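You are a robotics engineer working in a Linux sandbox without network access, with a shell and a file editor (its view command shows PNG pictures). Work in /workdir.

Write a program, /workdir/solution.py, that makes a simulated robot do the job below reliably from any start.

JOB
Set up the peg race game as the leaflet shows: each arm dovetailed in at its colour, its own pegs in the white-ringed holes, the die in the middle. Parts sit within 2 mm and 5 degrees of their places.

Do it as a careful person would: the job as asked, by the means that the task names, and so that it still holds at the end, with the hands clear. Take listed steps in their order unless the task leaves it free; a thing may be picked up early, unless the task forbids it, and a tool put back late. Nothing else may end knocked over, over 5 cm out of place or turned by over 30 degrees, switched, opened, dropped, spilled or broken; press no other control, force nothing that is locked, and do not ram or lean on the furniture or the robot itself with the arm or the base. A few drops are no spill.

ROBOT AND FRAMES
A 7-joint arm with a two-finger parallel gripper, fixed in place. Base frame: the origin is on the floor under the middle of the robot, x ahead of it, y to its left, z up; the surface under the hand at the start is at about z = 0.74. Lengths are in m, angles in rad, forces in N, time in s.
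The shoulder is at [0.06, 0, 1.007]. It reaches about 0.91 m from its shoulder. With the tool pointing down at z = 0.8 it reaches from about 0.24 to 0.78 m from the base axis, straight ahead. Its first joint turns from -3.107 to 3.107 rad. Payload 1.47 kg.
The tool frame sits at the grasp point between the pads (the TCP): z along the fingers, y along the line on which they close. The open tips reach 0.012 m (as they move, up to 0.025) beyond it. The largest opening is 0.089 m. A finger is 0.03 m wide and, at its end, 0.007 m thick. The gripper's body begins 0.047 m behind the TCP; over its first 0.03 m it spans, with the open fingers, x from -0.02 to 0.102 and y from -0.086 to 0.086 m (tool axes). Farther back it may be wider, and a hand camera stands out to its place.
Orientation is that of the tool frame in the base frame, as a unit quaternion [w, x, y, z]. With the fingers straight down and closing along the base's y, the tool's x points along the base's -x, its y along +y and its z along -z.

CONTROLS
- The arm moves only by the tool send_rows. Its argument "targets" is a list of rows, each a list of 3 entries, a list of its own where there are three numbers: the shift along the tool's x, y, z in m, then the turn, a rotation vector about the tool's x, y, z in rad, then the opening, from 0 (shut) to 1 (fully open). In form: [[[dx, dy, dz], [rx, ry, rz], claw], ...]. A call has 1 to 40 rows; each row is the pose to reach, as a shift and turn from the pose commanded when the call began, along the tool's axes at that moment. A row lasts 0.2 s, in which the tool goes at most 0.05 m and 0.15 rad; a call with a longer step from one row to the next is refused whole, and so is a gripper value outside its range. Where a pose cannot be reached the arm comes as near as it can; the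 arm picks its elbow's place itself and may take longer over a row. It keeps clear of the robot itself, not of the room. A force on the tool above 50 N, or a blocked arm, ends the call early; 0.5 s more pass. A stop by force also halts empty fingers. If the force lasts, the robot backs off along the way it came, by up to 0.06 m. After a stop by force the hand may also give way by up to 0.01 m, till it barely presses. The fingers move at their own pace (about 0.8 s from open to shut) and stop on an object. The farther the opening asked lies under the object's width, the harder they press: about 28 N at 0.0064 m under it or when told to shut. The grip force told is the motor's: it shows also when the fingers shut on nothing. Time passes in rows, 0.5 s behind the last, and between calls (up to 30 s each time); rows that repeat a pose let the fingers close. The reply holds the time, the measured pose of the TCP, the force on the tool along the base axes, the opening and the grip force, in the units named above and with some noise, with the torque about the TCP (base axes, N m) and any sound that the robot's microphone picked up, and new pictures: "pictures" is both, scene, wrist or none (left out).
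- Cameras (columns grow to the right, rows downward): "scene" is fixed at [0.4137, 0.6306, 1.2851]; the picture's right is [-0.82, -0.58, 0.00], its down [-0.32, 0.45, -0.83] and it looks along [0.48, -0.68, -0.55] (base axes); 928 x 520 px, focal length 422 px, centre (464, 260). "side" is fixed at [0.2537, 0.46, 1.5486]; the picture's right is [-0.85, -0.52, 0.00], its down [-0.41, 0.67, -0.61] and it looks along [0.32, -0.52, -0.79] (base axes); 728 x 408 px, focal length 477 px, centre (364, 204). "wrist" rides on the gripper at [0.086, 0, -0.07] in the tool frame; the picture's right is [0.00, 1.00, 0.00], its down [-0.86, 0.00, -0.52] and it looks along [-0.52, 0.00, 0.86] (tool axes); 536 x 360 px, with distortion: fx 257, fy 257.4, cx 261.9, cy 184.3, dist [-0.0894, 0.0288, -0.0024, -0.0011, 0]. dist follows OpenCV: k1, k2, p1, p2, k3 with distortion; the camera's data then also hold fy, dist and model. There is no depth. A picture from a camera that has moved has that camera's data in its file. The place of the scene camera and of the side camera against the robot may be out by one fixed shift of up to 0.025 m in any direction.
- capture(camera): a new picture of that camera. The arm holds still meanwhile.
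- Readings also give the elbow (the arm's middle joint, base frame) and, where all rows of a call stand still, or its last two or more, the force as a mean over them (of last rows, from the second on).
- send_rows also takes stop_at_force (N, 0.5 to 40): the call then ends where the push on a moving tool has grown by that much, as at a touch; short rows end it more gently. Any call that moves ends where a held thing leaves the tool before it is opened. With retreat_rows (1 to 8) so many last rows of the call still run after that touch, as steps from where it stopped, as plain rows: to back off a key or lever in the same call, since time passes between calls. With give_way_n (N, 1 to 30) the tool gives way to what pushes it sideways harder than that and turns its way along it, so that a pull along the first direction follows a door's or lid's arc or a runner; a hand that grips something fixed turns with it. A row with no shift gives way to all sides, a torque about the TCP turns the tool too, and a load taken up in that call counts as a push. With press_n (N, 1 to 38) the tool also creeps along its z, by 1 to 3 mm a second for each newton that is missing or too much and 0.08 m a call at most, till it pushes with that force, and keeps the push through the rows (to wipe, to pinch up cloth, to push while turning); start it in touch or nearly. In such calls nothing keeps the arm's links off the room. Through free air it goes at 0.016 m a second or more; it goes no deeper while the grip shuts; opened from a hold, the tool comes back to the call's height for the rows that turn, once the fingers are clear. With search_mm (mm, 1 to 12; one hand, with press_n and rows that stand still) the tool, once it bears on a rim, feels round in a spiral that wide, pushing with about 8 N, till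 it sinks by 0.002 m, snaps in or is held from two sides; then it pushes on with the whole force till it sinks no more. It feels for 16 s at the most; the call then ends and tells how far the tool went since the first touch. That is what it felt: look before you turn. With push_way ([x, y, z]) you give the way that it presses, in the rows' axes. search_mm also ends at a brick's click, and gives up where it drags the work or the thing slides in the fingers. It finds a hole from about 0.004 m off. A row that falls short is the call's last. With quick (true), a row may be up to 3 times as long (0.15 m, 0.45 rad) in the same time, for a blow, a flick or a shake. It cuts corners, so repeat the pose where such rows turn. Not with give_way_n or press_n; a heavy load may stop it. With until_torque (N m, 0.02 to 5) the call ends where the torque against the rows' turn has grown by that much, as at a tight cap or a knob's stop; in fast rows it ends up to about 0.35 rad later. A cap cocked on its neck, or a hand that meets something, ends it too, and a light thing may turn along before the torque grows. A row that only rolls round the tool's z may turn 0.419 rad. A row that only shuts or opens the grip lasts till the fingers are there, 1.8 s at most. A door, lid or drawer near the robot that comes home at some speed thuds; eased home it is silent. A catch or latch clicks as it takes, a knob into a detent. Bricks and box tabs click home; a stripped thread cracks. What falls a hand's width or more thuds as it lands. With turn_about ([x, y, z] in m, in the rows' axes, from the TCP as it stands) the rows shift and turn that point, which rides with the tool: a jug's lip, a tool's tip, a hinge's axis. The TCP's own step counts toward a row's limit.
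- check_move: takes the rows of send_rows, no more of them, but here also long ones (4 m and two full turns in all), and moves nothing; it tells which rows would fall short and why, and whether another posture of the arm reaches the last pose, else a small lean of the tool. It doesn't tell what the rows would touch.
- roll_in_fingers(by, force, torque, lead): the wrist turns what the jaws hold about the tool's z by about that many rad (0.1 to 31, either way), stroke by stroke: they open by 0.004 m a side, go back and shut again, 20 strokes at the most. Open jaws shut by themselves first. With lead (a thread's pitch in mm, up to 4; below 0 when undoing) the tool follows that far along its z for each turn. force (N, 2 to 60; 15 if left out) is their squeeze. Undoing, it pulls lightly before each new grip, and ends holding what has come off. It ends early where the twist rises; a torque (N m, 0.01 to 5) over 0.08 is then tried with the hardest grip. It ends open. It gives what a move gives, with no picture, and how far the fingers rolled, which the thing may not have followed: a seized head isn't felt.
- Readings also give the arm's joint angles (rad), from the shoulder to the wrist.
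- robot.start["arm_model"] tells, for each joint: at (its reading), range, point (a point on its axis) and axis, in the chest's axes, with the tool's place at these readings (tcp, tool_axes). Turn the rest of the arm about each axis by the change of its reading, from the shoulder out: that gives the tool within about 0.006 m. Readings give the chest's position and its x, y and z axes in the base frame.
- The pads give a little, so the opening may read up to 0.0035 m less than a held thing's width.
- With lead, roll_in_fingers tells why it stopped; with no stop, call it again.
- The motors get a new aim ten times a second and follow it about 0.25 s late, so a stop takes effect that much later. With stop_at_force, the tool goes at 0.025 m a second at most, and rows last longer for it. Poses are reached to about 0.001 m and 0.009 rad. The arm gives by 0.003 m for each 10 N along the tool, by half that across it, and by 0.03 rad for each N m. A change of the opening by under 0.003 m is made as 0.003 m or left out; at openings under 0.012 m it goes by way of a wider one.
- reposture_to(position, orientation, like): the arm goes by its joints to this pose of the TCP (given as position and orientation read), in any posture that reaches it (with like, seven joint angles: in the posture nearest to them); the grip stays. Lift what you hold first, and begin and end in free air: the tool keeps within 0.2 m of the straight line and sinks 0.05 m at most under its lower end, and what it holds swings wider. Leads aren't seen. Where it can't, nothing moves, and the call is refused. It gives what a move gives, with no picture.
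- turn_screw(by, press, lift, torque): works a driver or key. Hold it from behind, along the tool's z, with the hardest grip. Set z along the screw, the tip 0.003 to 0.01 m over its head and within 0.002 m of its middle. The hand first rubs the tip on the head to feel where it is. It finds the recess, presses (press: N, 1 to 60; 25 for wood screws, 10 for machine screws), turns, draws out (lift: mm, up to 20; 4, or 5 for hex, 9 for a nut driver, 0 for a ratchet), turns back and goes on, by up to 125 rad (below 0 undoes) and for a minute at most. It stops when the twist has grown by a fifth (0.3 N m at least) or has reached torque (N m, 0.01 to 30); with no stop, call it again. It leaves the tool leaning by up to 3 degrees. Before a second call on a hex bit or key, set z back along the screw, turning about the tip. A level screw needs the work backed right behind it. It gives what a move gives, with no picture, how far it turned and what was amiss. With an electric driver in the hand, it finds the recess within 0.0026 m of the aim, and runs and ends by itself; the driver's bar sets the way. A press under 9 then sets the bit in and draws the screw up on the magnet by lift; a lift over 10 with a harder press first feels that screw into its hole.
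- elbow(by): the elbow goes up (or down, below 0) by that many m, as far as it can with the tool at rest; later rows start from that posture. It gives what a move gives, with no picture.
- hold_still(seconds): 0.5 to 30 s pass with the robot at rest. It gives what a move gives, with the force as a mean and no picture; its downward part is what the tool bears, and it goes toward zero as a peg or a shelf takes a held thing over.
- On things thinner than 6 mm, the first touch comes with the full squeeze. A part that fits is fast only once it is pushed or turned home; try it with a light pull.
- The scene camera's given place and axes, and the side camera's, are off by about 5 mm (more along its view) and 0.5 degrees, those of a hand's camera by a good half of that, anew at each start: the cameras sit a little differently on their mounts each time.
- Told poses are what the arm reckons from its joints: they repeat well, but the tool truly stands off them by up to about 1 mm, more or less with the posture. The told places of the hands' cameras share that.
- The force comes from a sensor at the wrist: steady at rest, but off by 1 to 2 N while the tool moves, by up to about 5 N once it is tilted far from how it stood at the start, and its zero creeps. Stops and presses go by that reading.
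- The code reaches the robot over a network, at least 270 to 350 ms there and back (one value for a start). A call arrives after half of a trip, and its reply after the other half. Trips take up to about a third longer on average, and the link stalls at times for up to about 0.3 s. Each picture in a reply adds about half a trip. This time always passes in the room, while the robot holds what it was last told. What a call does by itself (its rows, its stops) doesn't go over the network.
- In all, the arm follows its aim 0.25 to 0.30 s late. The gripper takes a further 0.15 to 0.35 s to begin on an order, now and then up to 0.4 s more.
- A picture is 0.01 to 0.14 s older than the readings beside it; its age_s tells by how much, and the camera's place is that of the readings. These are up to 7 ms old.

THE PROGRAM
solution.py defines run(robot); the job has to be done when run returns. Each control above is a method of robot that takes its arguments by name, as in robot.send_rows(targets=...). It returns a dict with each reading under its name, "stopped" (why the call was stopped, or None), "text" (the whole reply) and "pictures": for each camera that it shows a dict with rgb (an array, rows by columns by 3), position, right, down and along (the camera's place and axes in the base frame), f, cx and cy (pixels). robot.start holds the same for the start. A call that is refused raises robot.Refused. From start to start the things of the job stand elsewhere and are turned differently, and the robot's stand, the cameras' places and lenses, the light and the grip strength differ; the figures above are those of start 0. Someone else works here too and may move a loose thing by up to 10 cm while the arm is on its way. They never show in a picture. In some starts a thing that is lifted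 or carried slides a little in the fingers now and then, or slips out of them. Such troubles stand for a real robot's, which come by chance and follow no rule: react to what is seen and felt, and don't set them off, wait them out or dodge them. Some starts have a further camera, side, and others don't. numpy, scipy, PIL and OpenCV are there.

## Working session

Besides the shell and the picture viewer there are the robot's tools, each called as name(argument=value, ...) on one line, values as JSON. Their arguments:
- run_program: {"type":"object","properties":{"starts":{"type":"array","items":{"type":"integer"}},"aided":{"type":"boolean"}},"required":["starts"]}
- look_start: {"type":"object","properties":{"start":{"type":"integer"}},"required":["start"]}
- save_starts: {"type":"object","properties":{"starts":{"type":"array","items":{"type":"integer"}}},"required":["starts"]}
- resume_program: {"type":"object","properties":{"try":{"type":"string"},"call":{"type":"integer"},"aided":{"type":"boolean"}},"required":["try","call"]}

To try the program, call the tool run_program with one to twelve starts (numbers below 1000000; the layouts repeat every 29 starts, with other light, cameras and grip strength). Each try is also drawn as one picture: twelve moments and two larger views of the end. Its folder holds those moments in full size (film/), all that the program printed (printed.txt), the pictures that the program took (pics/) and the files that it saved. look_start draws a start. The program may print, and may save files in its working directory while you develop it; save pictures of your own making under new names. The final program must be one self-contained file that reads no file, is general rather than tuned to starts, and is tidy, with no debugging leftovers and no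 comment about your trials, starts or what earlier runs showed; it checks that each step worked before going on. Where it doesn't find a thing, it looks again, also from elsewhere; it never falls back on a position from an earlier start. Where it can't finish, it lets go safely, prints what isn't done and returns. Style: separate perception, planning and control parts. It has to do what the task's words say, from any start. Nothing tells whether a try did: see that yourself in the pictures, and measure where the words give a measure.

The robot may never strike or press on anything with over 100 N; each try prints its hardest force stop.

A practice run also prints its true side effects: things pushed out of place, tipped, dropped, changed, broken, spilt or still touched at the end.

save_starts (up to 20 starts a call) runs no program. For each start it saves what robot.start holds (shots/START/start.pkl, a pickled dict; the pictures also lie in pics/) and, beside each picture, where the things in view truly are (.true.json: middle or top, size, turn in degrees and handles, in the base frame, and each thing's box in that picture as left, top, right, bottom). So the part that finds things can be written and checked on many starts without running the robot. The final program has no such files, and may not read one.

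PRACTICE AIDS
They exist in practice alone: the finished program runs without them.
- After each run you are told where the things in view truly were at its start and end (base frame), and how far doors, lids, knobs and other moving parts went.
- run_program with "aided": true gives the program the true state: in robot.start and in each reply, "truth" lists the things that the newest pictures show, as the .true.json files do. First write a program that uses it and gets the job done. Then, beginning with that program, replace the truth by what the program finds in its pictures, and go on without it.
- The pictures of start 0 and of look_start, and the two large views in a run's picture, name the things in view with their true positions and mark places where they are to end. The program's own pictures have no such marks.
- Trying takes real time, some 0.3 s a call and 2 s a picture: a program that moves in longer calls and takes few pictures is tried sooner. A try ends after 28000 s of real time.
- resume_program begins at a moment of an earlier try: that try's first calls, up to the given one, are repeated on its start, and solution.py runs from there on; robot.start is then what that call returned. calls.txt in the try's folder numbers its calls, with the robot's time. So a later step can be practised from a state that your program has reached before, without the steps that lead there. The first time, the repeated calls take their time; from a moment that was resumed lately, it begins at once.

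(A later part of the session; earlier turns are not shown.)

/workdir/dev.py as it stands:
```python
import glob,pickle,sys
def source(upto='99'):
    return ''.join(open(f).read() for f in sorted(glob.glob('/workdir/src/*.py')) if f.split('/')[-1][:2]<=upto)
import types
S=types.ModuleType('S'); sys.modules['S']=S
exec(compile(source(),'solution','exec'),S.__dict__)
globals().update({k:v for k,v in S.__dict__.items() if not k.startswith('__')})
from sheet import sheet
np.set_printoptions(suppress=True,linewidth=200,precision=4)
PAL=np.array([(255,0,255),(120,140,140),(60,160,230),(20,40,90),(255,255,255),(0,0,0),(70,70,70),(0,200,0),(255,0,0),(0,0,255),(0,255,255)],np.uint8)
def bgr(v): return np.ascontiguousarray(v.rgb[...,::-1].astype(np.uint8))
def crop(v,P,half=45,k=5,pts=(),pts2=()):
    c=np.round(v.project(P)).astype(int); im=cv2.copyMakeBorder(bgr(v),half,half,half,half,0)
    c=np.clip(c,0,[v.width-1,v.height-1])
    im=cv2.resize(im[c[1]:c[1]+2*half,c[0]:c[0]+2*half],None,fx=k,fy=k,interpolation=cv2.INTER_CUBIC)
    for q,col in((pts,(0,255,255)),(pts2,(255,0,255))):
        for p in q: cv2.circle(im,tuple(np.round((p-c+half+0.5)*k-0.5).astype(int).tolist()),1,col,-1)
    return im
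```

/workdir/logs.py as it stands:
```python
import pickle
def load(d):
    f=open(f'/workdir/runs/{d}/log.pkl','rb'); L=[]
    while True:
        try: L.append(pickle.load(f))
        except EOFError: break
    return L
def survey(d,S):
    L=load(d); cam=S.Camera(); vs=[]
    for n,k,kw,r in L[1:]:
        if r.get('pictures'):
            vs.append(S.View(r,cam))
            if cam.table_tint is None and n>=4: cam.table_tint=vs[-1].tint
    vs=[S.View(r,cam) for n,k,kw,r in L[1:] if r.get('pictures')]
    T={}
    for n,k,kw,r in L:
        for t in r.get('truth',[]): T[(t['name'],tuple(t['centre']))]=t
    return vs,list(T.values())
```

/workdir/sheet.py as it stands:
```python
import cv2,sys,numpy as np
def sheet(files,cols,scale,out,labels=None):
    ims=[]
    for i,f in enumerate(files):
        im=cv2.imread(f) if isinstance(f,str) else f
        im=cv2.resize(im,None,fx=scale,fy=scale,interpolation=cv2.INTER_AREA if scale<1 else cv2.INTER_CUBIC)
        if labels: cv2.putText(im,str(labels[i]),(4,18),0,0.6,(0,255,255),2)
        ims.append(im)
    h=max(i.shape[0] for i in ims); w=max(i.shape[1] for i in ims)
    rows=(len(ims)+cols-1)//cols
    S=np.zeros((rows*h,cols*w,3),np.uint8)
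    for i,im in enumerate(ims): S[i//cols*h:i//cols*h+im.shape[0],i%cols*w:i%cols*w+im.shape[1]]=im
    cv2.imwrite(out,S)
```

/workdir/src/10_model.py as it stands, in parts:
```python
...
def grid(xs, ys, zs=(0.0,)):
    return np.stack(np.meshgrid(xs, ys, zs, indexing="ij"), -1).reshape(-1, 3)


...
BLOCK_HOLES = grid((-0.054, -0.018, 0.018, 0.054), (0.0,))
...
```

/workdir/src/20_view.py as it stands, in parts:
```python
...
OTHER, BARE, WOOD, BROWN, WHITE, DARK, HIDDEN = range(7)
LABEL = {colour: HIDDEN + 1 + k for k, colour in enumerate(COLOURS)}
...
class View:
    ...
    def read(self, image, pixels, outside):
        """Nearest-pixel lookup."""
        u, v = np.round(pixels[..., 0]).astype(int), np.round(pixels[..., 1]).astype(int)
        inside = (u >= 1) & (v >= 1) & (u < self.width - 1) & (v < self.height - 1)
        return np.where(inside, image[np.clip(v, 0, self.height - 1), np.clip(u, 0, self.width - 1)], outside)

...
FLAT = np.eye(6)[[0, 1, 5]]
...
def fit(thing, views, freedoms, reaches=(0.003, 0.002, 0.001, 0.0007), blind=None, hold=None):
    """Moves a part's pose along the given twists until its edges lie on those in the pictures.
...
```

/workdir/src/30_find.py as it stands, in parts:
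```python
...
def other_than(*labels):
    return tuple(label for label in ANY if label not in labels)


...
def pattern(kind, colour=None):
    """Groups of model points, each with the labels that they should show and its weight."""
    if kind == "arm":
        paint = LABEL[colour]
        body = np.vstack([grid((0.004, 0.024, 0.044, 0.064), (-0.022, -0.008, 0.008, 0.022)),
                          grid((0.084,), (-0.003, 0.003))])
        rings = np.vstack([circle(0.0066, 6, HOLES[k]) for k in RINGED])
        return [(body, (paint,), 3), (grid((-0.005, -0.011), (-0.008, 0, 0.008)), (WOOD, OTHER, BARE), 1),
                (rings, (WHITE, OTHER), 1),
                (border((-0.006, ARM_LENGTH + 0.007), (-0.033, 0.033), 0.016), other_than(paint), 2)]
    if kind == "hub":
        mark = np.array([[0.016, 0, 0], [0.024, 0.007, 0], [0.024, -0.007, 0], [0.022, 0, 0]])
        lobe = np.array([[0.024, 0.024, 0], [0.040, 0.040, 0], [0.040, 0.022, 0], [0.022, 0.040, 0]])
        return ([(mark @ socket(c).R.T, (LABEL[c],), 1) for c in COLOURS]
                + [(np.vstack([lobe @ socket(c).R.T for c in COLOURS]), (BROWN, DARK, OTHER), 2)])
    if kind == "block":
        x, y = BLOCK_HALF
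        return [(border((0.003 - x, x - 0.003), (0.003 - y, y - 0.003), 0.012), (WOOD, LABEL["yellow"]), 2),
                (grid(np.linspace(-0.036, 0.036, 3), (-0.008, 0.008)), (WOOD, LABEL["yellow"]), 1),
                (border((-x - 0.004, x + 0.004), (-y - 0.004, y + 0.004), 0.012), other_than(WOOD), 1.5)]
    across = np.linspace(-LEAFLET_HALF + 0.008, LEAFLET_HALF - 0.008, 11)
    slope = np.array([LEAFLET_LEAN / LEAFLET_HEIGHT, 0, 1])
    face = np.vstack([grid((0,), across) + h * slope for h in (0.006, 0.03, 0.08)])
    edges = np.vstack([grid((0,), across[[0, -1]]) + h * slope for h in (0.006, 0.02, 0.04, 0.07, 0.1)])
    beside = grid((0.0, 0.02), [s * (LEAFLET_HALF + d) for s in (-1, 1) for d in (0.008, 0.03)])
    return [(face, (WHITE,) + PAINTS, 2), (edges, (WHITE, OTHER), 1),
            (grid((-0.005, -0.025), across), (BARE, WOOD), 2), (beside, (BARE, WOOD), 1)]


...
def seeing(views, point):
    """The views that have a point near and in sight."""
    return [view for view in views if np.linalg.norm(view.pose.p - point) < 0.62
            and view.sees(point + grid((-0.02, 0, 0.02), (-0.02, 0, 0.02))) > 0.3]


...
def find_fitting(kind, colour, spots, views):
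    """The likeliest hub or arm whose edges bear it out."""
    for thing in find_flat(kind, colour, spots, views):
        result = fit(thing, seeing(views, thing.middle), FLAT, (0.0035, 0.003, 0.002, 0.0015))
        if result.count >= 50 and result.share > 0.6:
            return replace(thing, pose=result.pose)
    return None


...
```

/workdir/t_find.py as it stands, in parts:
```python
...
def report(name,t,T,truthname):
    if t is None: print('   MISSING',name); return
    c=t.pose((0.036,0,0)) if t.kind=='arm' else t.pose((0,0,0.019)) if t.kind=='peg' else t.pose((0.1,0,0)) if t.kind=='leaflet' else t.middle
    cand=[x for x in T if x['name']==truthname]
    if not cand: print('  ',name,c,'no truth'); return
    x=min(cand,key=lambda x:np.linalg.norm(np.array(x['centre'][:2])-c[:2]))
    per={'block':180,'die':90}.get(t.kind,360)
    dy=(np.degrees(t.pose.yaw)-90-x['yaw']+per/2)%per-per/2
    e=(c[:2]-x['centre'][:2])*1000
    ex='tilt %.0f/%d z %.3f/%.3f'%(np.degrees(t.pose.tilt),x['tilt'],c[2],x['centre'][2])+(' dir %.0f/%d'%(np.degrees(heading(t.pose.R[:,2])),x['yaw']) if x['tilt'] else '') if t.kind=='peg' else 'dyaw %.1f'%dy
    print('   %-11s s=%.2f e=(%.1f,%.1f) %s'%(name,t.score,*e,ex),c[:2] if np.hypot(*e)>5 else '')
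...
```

```bash
cd /workdir && python3 - <<'E'
s=open('src/30_find.py').read()
s=s.replace('''        result = fit(thing, seeing(views, thing.middle), FLAT, (0.0035, 0.003, 0.002, 0.0015))
        if result.count >= 50 and result.share > 0.6:
            return replace(thing, pose=result.pose)
''','''        fits = [fit(thing, [view], FLAT, (0.0035, 0.0035, 0.002, 0.0015)) for view in seeing(views, thing.middle)]
        best = max(fits, key=lambda result: result.count * result.share ** 2, default=None)
        if best and best.count >= 50 and best.share > 0.75:
            return replace(thing, pose=best.pose)
''')
s=s.replace('''                (grid(np.linspace(-0.036, 0.036, 3), (-0.008, 0.008)), (WOOD, LABEL["yellow"]), 1),
''','''                (grid(np.linspace(-0.036, 0.036, 3), (-0.008, 0.008)), (WOOD, LABEL["yellow"]), 1),
                (BLOCK_HOLES, other_than(WOOD, BARE), 1.5),
''')
open('src/30_find.py','w').write(s)
s=open('t_find.py').read()
s=s.replace("dy=(np.degrees(t.pose.yaw)-90-x","dy=(np.degrees(t.pose.yaw)-90*(t.kind!='block')-x")
open('t_find.py','w').write(s)
E
python3 t_find.py 010_start31 011_start34 011_start37 011_start38 011_start41 011_start48 | awk '{printf "%s%s", $0, (NR%2?" |":"\n")}' | sed -E 's/ +/ /g; s/tilt 0\/0 z (0.7[0-9]+)\/\1//g'
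```

```text
010_start31 | leaflet s=0.94 e=(7.0,-3.2) dyaw -1.4 [ 0.896 -0.1312]
 hub s=0.89 e=(-0.3,-0.6) dyaw 0.1 | green arm s=0.85 e=(-0.3,-0.8) dyaw -0.1 
 blue arm s=0.86 e=(0.0,-0.2) dyaw -0.4 | red arm s=0.83 e=(-0.2,-0.3) dyaw -0.4 
 yellow arm s=0.80 e=(-0.6,-0.6) dyaw 0.5 | block s=0.92 e=(0.8,0.6) dyaw 0.4 
 block s=0.89 e=(2.2,1.0) dyaw 1.0 | green peg s=0.82 e=(-1.2,-0.3)  
 green peg s=0.75 e=(-1.2,-0.9)  | blue peg s=0.79 e=(-0.8,-0.8)  
 blue peg s=0.78 e=(-1.6,-0.2)  | red peg s=0.81 e=(-1.3,-0.6)  
 red peg s=0.71 e=(-2.1,-1.1)  | red peg s=0.54 e=(-135.4,581.3) tilt 87/0 z 0.747/0.764 [0.5586 0.7273]
 yellow peg s=0.77 e=(-0.8,-1.1)  | yellow peg s=0.75 e=(-1.1,-0.4)  
 die s=0.76 e=(-0.9,0.2) dyaw 2.2 | times [0.1 1.1 0.8 0.1 1.3]
011_start34 | leaflet s=0.92 e=(7.1,5.2) dyaw 0.6 [ 0.7321 -0.4768]
 hub s=1.00 e=(0.8,-0.7) dyaw 0.1 | green arm s=0.97 e=(1.2,-0.8) dyaw -0.0 
 blue arm s=0.95 e=(1.6,-0.2) dyaw -0.2 | red arm s=0.95 e=(1.3,-1.1) dyaw -0.1 
 yellow arm s=0.93 e=(1.3,-0.9) dyaw -0.3 | block s=0.93 e=(4.2,-0.2) dyaw 1.2 
 block s=0.84 e=(3.2,0.3) dyaw -0.6 | green peg s=0.85 e=(0.8,-0.3)  
 green peg s=0.82 e=(0.7,0.4)  | blue peg s=0.84 e=(1.1,0.2)  
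 blue peg s=0.78 e=(0.8,0.2)  | red peg s=0.84 e=(0.3,-0.9)  
 red peg s=0.69 e=(0.0,0.1)  | yellow peg s=0.81 e=(0.2,-0.6)  
 yellow peg s=0.64 e=(3.1,-1.1) tilt 87/81 z 0.747/0.748 dir -44/52 | die s=0.81 e=(0.9,-0.9) dyaw 1.5 
 times [0.1 0.8 0.8 0.3 1.2] |011_start37
 leaflet s=0.93 e=(0.0,-2.5) dyaw -0.0 | hub s=0.98 e=(0.0,1.0) dyaw 0.4 
 green arm s=0.94 e=(-0.2,0.7) dyaw -0.3 | blue arm s=0.94 e=(-0.7,0.6) dyaw 0.3 
 red arm s=0.92 e=(-0.2,0.8) dyaw 0.3 | yellow arm s=0.88 e=(0.9,1.1) dyaw -0.4 
 block s=0.91 e=(3.6,-0.3) dyaw 0.0 | block s=0.90 e=(2.5,0.7) dyaw -0.2 
 block s=0.70 e=(275.3,-12.5) dyaw -3.2 [ 0.9203 -0.2925] | green peg s=0.82 e=(0.4,1.4)  
 green peg s=0.79 e=(-0.9,0.6) tilt 87/93 z 0.747/0.747 dir 91/-17 | blue peg s=0.79 e=(-0.9,0.6)  
 blue peg s=0.78 e=(-2.2,1.0)  | red peg s=0.73 e=(0.3,0.4)  
 red peg s=0.72 e=(-0.5,0.7)  | red peg s=0.56 e=(-159.4,420.9) tilt 87/93 z 0.747/0.747 dir 179/-17 [0.5136 0.7799]
 yellow peg s=0.68 e=(0.6,1.3)  | yellow peg s=0.67 e=(0.1,0.9)  
 die s=0.78 e=(0.5,1.0) dyaw -6.0 | times [0.1 0.6 0.7 0.3 1.2]
011_start38 | leaflet s=0.93 e=(4.2,5.8) dyaw 0.8 [0.8542 0.0488]
 hub s=1.00 e=(-0.1,1.8) dyaw 0.3 | green arm s=0.97 e=(0.3,1.1) dyaw 0.5 
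 blue arm s=0.96 e=(-1.2,1.2) dyaw 0.5 | red arm s=0.97 e=(-0.6,0.9) dyaw -0.1 
 yellow arm s=0.92 e=(0.2,1.2) dyaw -0.0 | block s=0.93 e=(-0.8,1.1) dyaw 0.0 
 block s=0.92 e=(1.5,-0.4) dyaw 0.0 | green peg s=0.85 e=(-0.3,0.9)  
 green peg s=0.82 e=(-1.1,1.7)  | blue peg s=0.78 e=(-2.3,2.1)  
 blue peg s=0.71 e=(-1.0,2.1)  | red peg s=0.77 e=(0.2,1.4)  
 red peg s=0.75 e=(-0.6,1.7)  | yellow peg s=0.82 e=(-0.5,1.5)  
 yellow peg s=0.78 e=(-1.1,1.7)  | die s=0.82 e=(-0.6,1.3) dyaw -1.9 
 times [0.1 0.6 0.7 0.2 0.8] |011_start41
 leaflet s=0.94 e=(0.3,1.6) dyaw 0.0 | hub s=0.91 e=(0.8,0.0) dyaw -0.1 
 green arm s=0.86 e=(0.6,0.2) dyaw -0.3 | blue arm s=0.84 e=(-0.0,0.4) dyaw 0.1 
 red arm s=0.85 e=(0.8,0.0) dyaw -0.4 | yellow arm s=0.80 e=(1.2,0.2) dyaw -0.3 
 block s=0.92 e=(2.5,-2.3) dyaw 0.6 | block s=0.92 e=(0.5,0.6) dyaw 0.0 
 green peg s=0.83 e=(0.2,0.7)  | green peg s=0.81 e=(0.8,0.3)  
 blue peg s=0.79 e=(0.8,-0.4)  | blue peg s=0.73 e=(0.7,-0.3)  
 red peg s=0.78 e=(0.0,0.5)  | red peg s=0.65 e=(1.6,0.0) tilt 87/93 z 0.747/0.747 dir 2/-103 
 red peg s=0.52 e=(-94.0,412.1) tilt 87/0 z 0.747/0.759 [0.506 0.7261] | red peg s=0.52 e=(-31.3,185.1) tilt 87/0 z 0.747/0.759 [0.5687 0.4991]
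 yellow peg s=0.86 e=(-0.2,0.2)  | yellow peg s=0.76 e=(0.6,-0.5)  
 die s=0.77 e=(1.7,0.1) dyaw 3.5 | times [0.1 0.9 0.8 0.2 1.2]
011_start48 | leaflet s=0.95 e=(6.9,1.7) dyaw -0.6 [ 0.7559 -0.6193]
 hub s=1.00 e=(1.4,0.4) dyaw -0.2 | green arm s=0.93 e=(1.1,0.5) dyaw -0.4 
 blue arm s=0.95 e=(0.5,0.4) dyaw -0.4 | red arm s=0.92 e=(0.8,0.8) dyaw 0.2 
 yellow arm s=0.91 e=(1.0,-0.1) dyaw -0.0 | block s=0.96 e=(1.1,-1.3) dyaw 1.6 
 block s=0.88 e=(-0.3,1.8) dyaw 0.0 | green peg s=0.78 e=(-0.3,1.7)  
 green peg s=0.76 e=(-1.1,1.0)  | blue peg s=0.82 e=(0.0,2.1)  
 blue peg s=0.81 e=(0.1,1.4)  | red peg s=0.71 e=(0.8,0.7)  
 red peg s=0.68 e=(0.2,0.6)  | yellow peg s=0.74 e=(-1.4,1.5)  
 yellow peg s=0.66 e=(8.9,-6.8) tilt 87/93 z 0.747/0.747 dir 136/-134 [ 0.4749 -0.7398] | die s=0.79 e=(1.0,0.1) dyaw -0.4 
 times [0.1 0.5 0.7 0.1 0.9] |
```

```bash
cd /workdir && python3 - <<'E'
from dev import *
from logs import *
ims=[]
for d in ['011_start34','011_start37','011_start41','011_start48']:
    vs,T=survey(d,S)
    for t in T:
        if t['name']=='game peg' and t['tilt']:
            P=np.array(t['centre']); near=sorted(seeing(vs,P),key=lambda v:np.linalg.norm(v.pose.p-P))[:3]
            row=[]
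            for v in near:
                row.append(crop(v,P,28,5)); rgb=v.rgb; v.rgb=PAL[v.labels][...,::-1].astype(np.float32); row.append(crop(v,P,28,5)); v.rgb=rgb
            ims+=row+[row[0]*0]*(6-len(row))
sheet(ims,6,1,'v/a.png')
E
```

```text
(no output)
```

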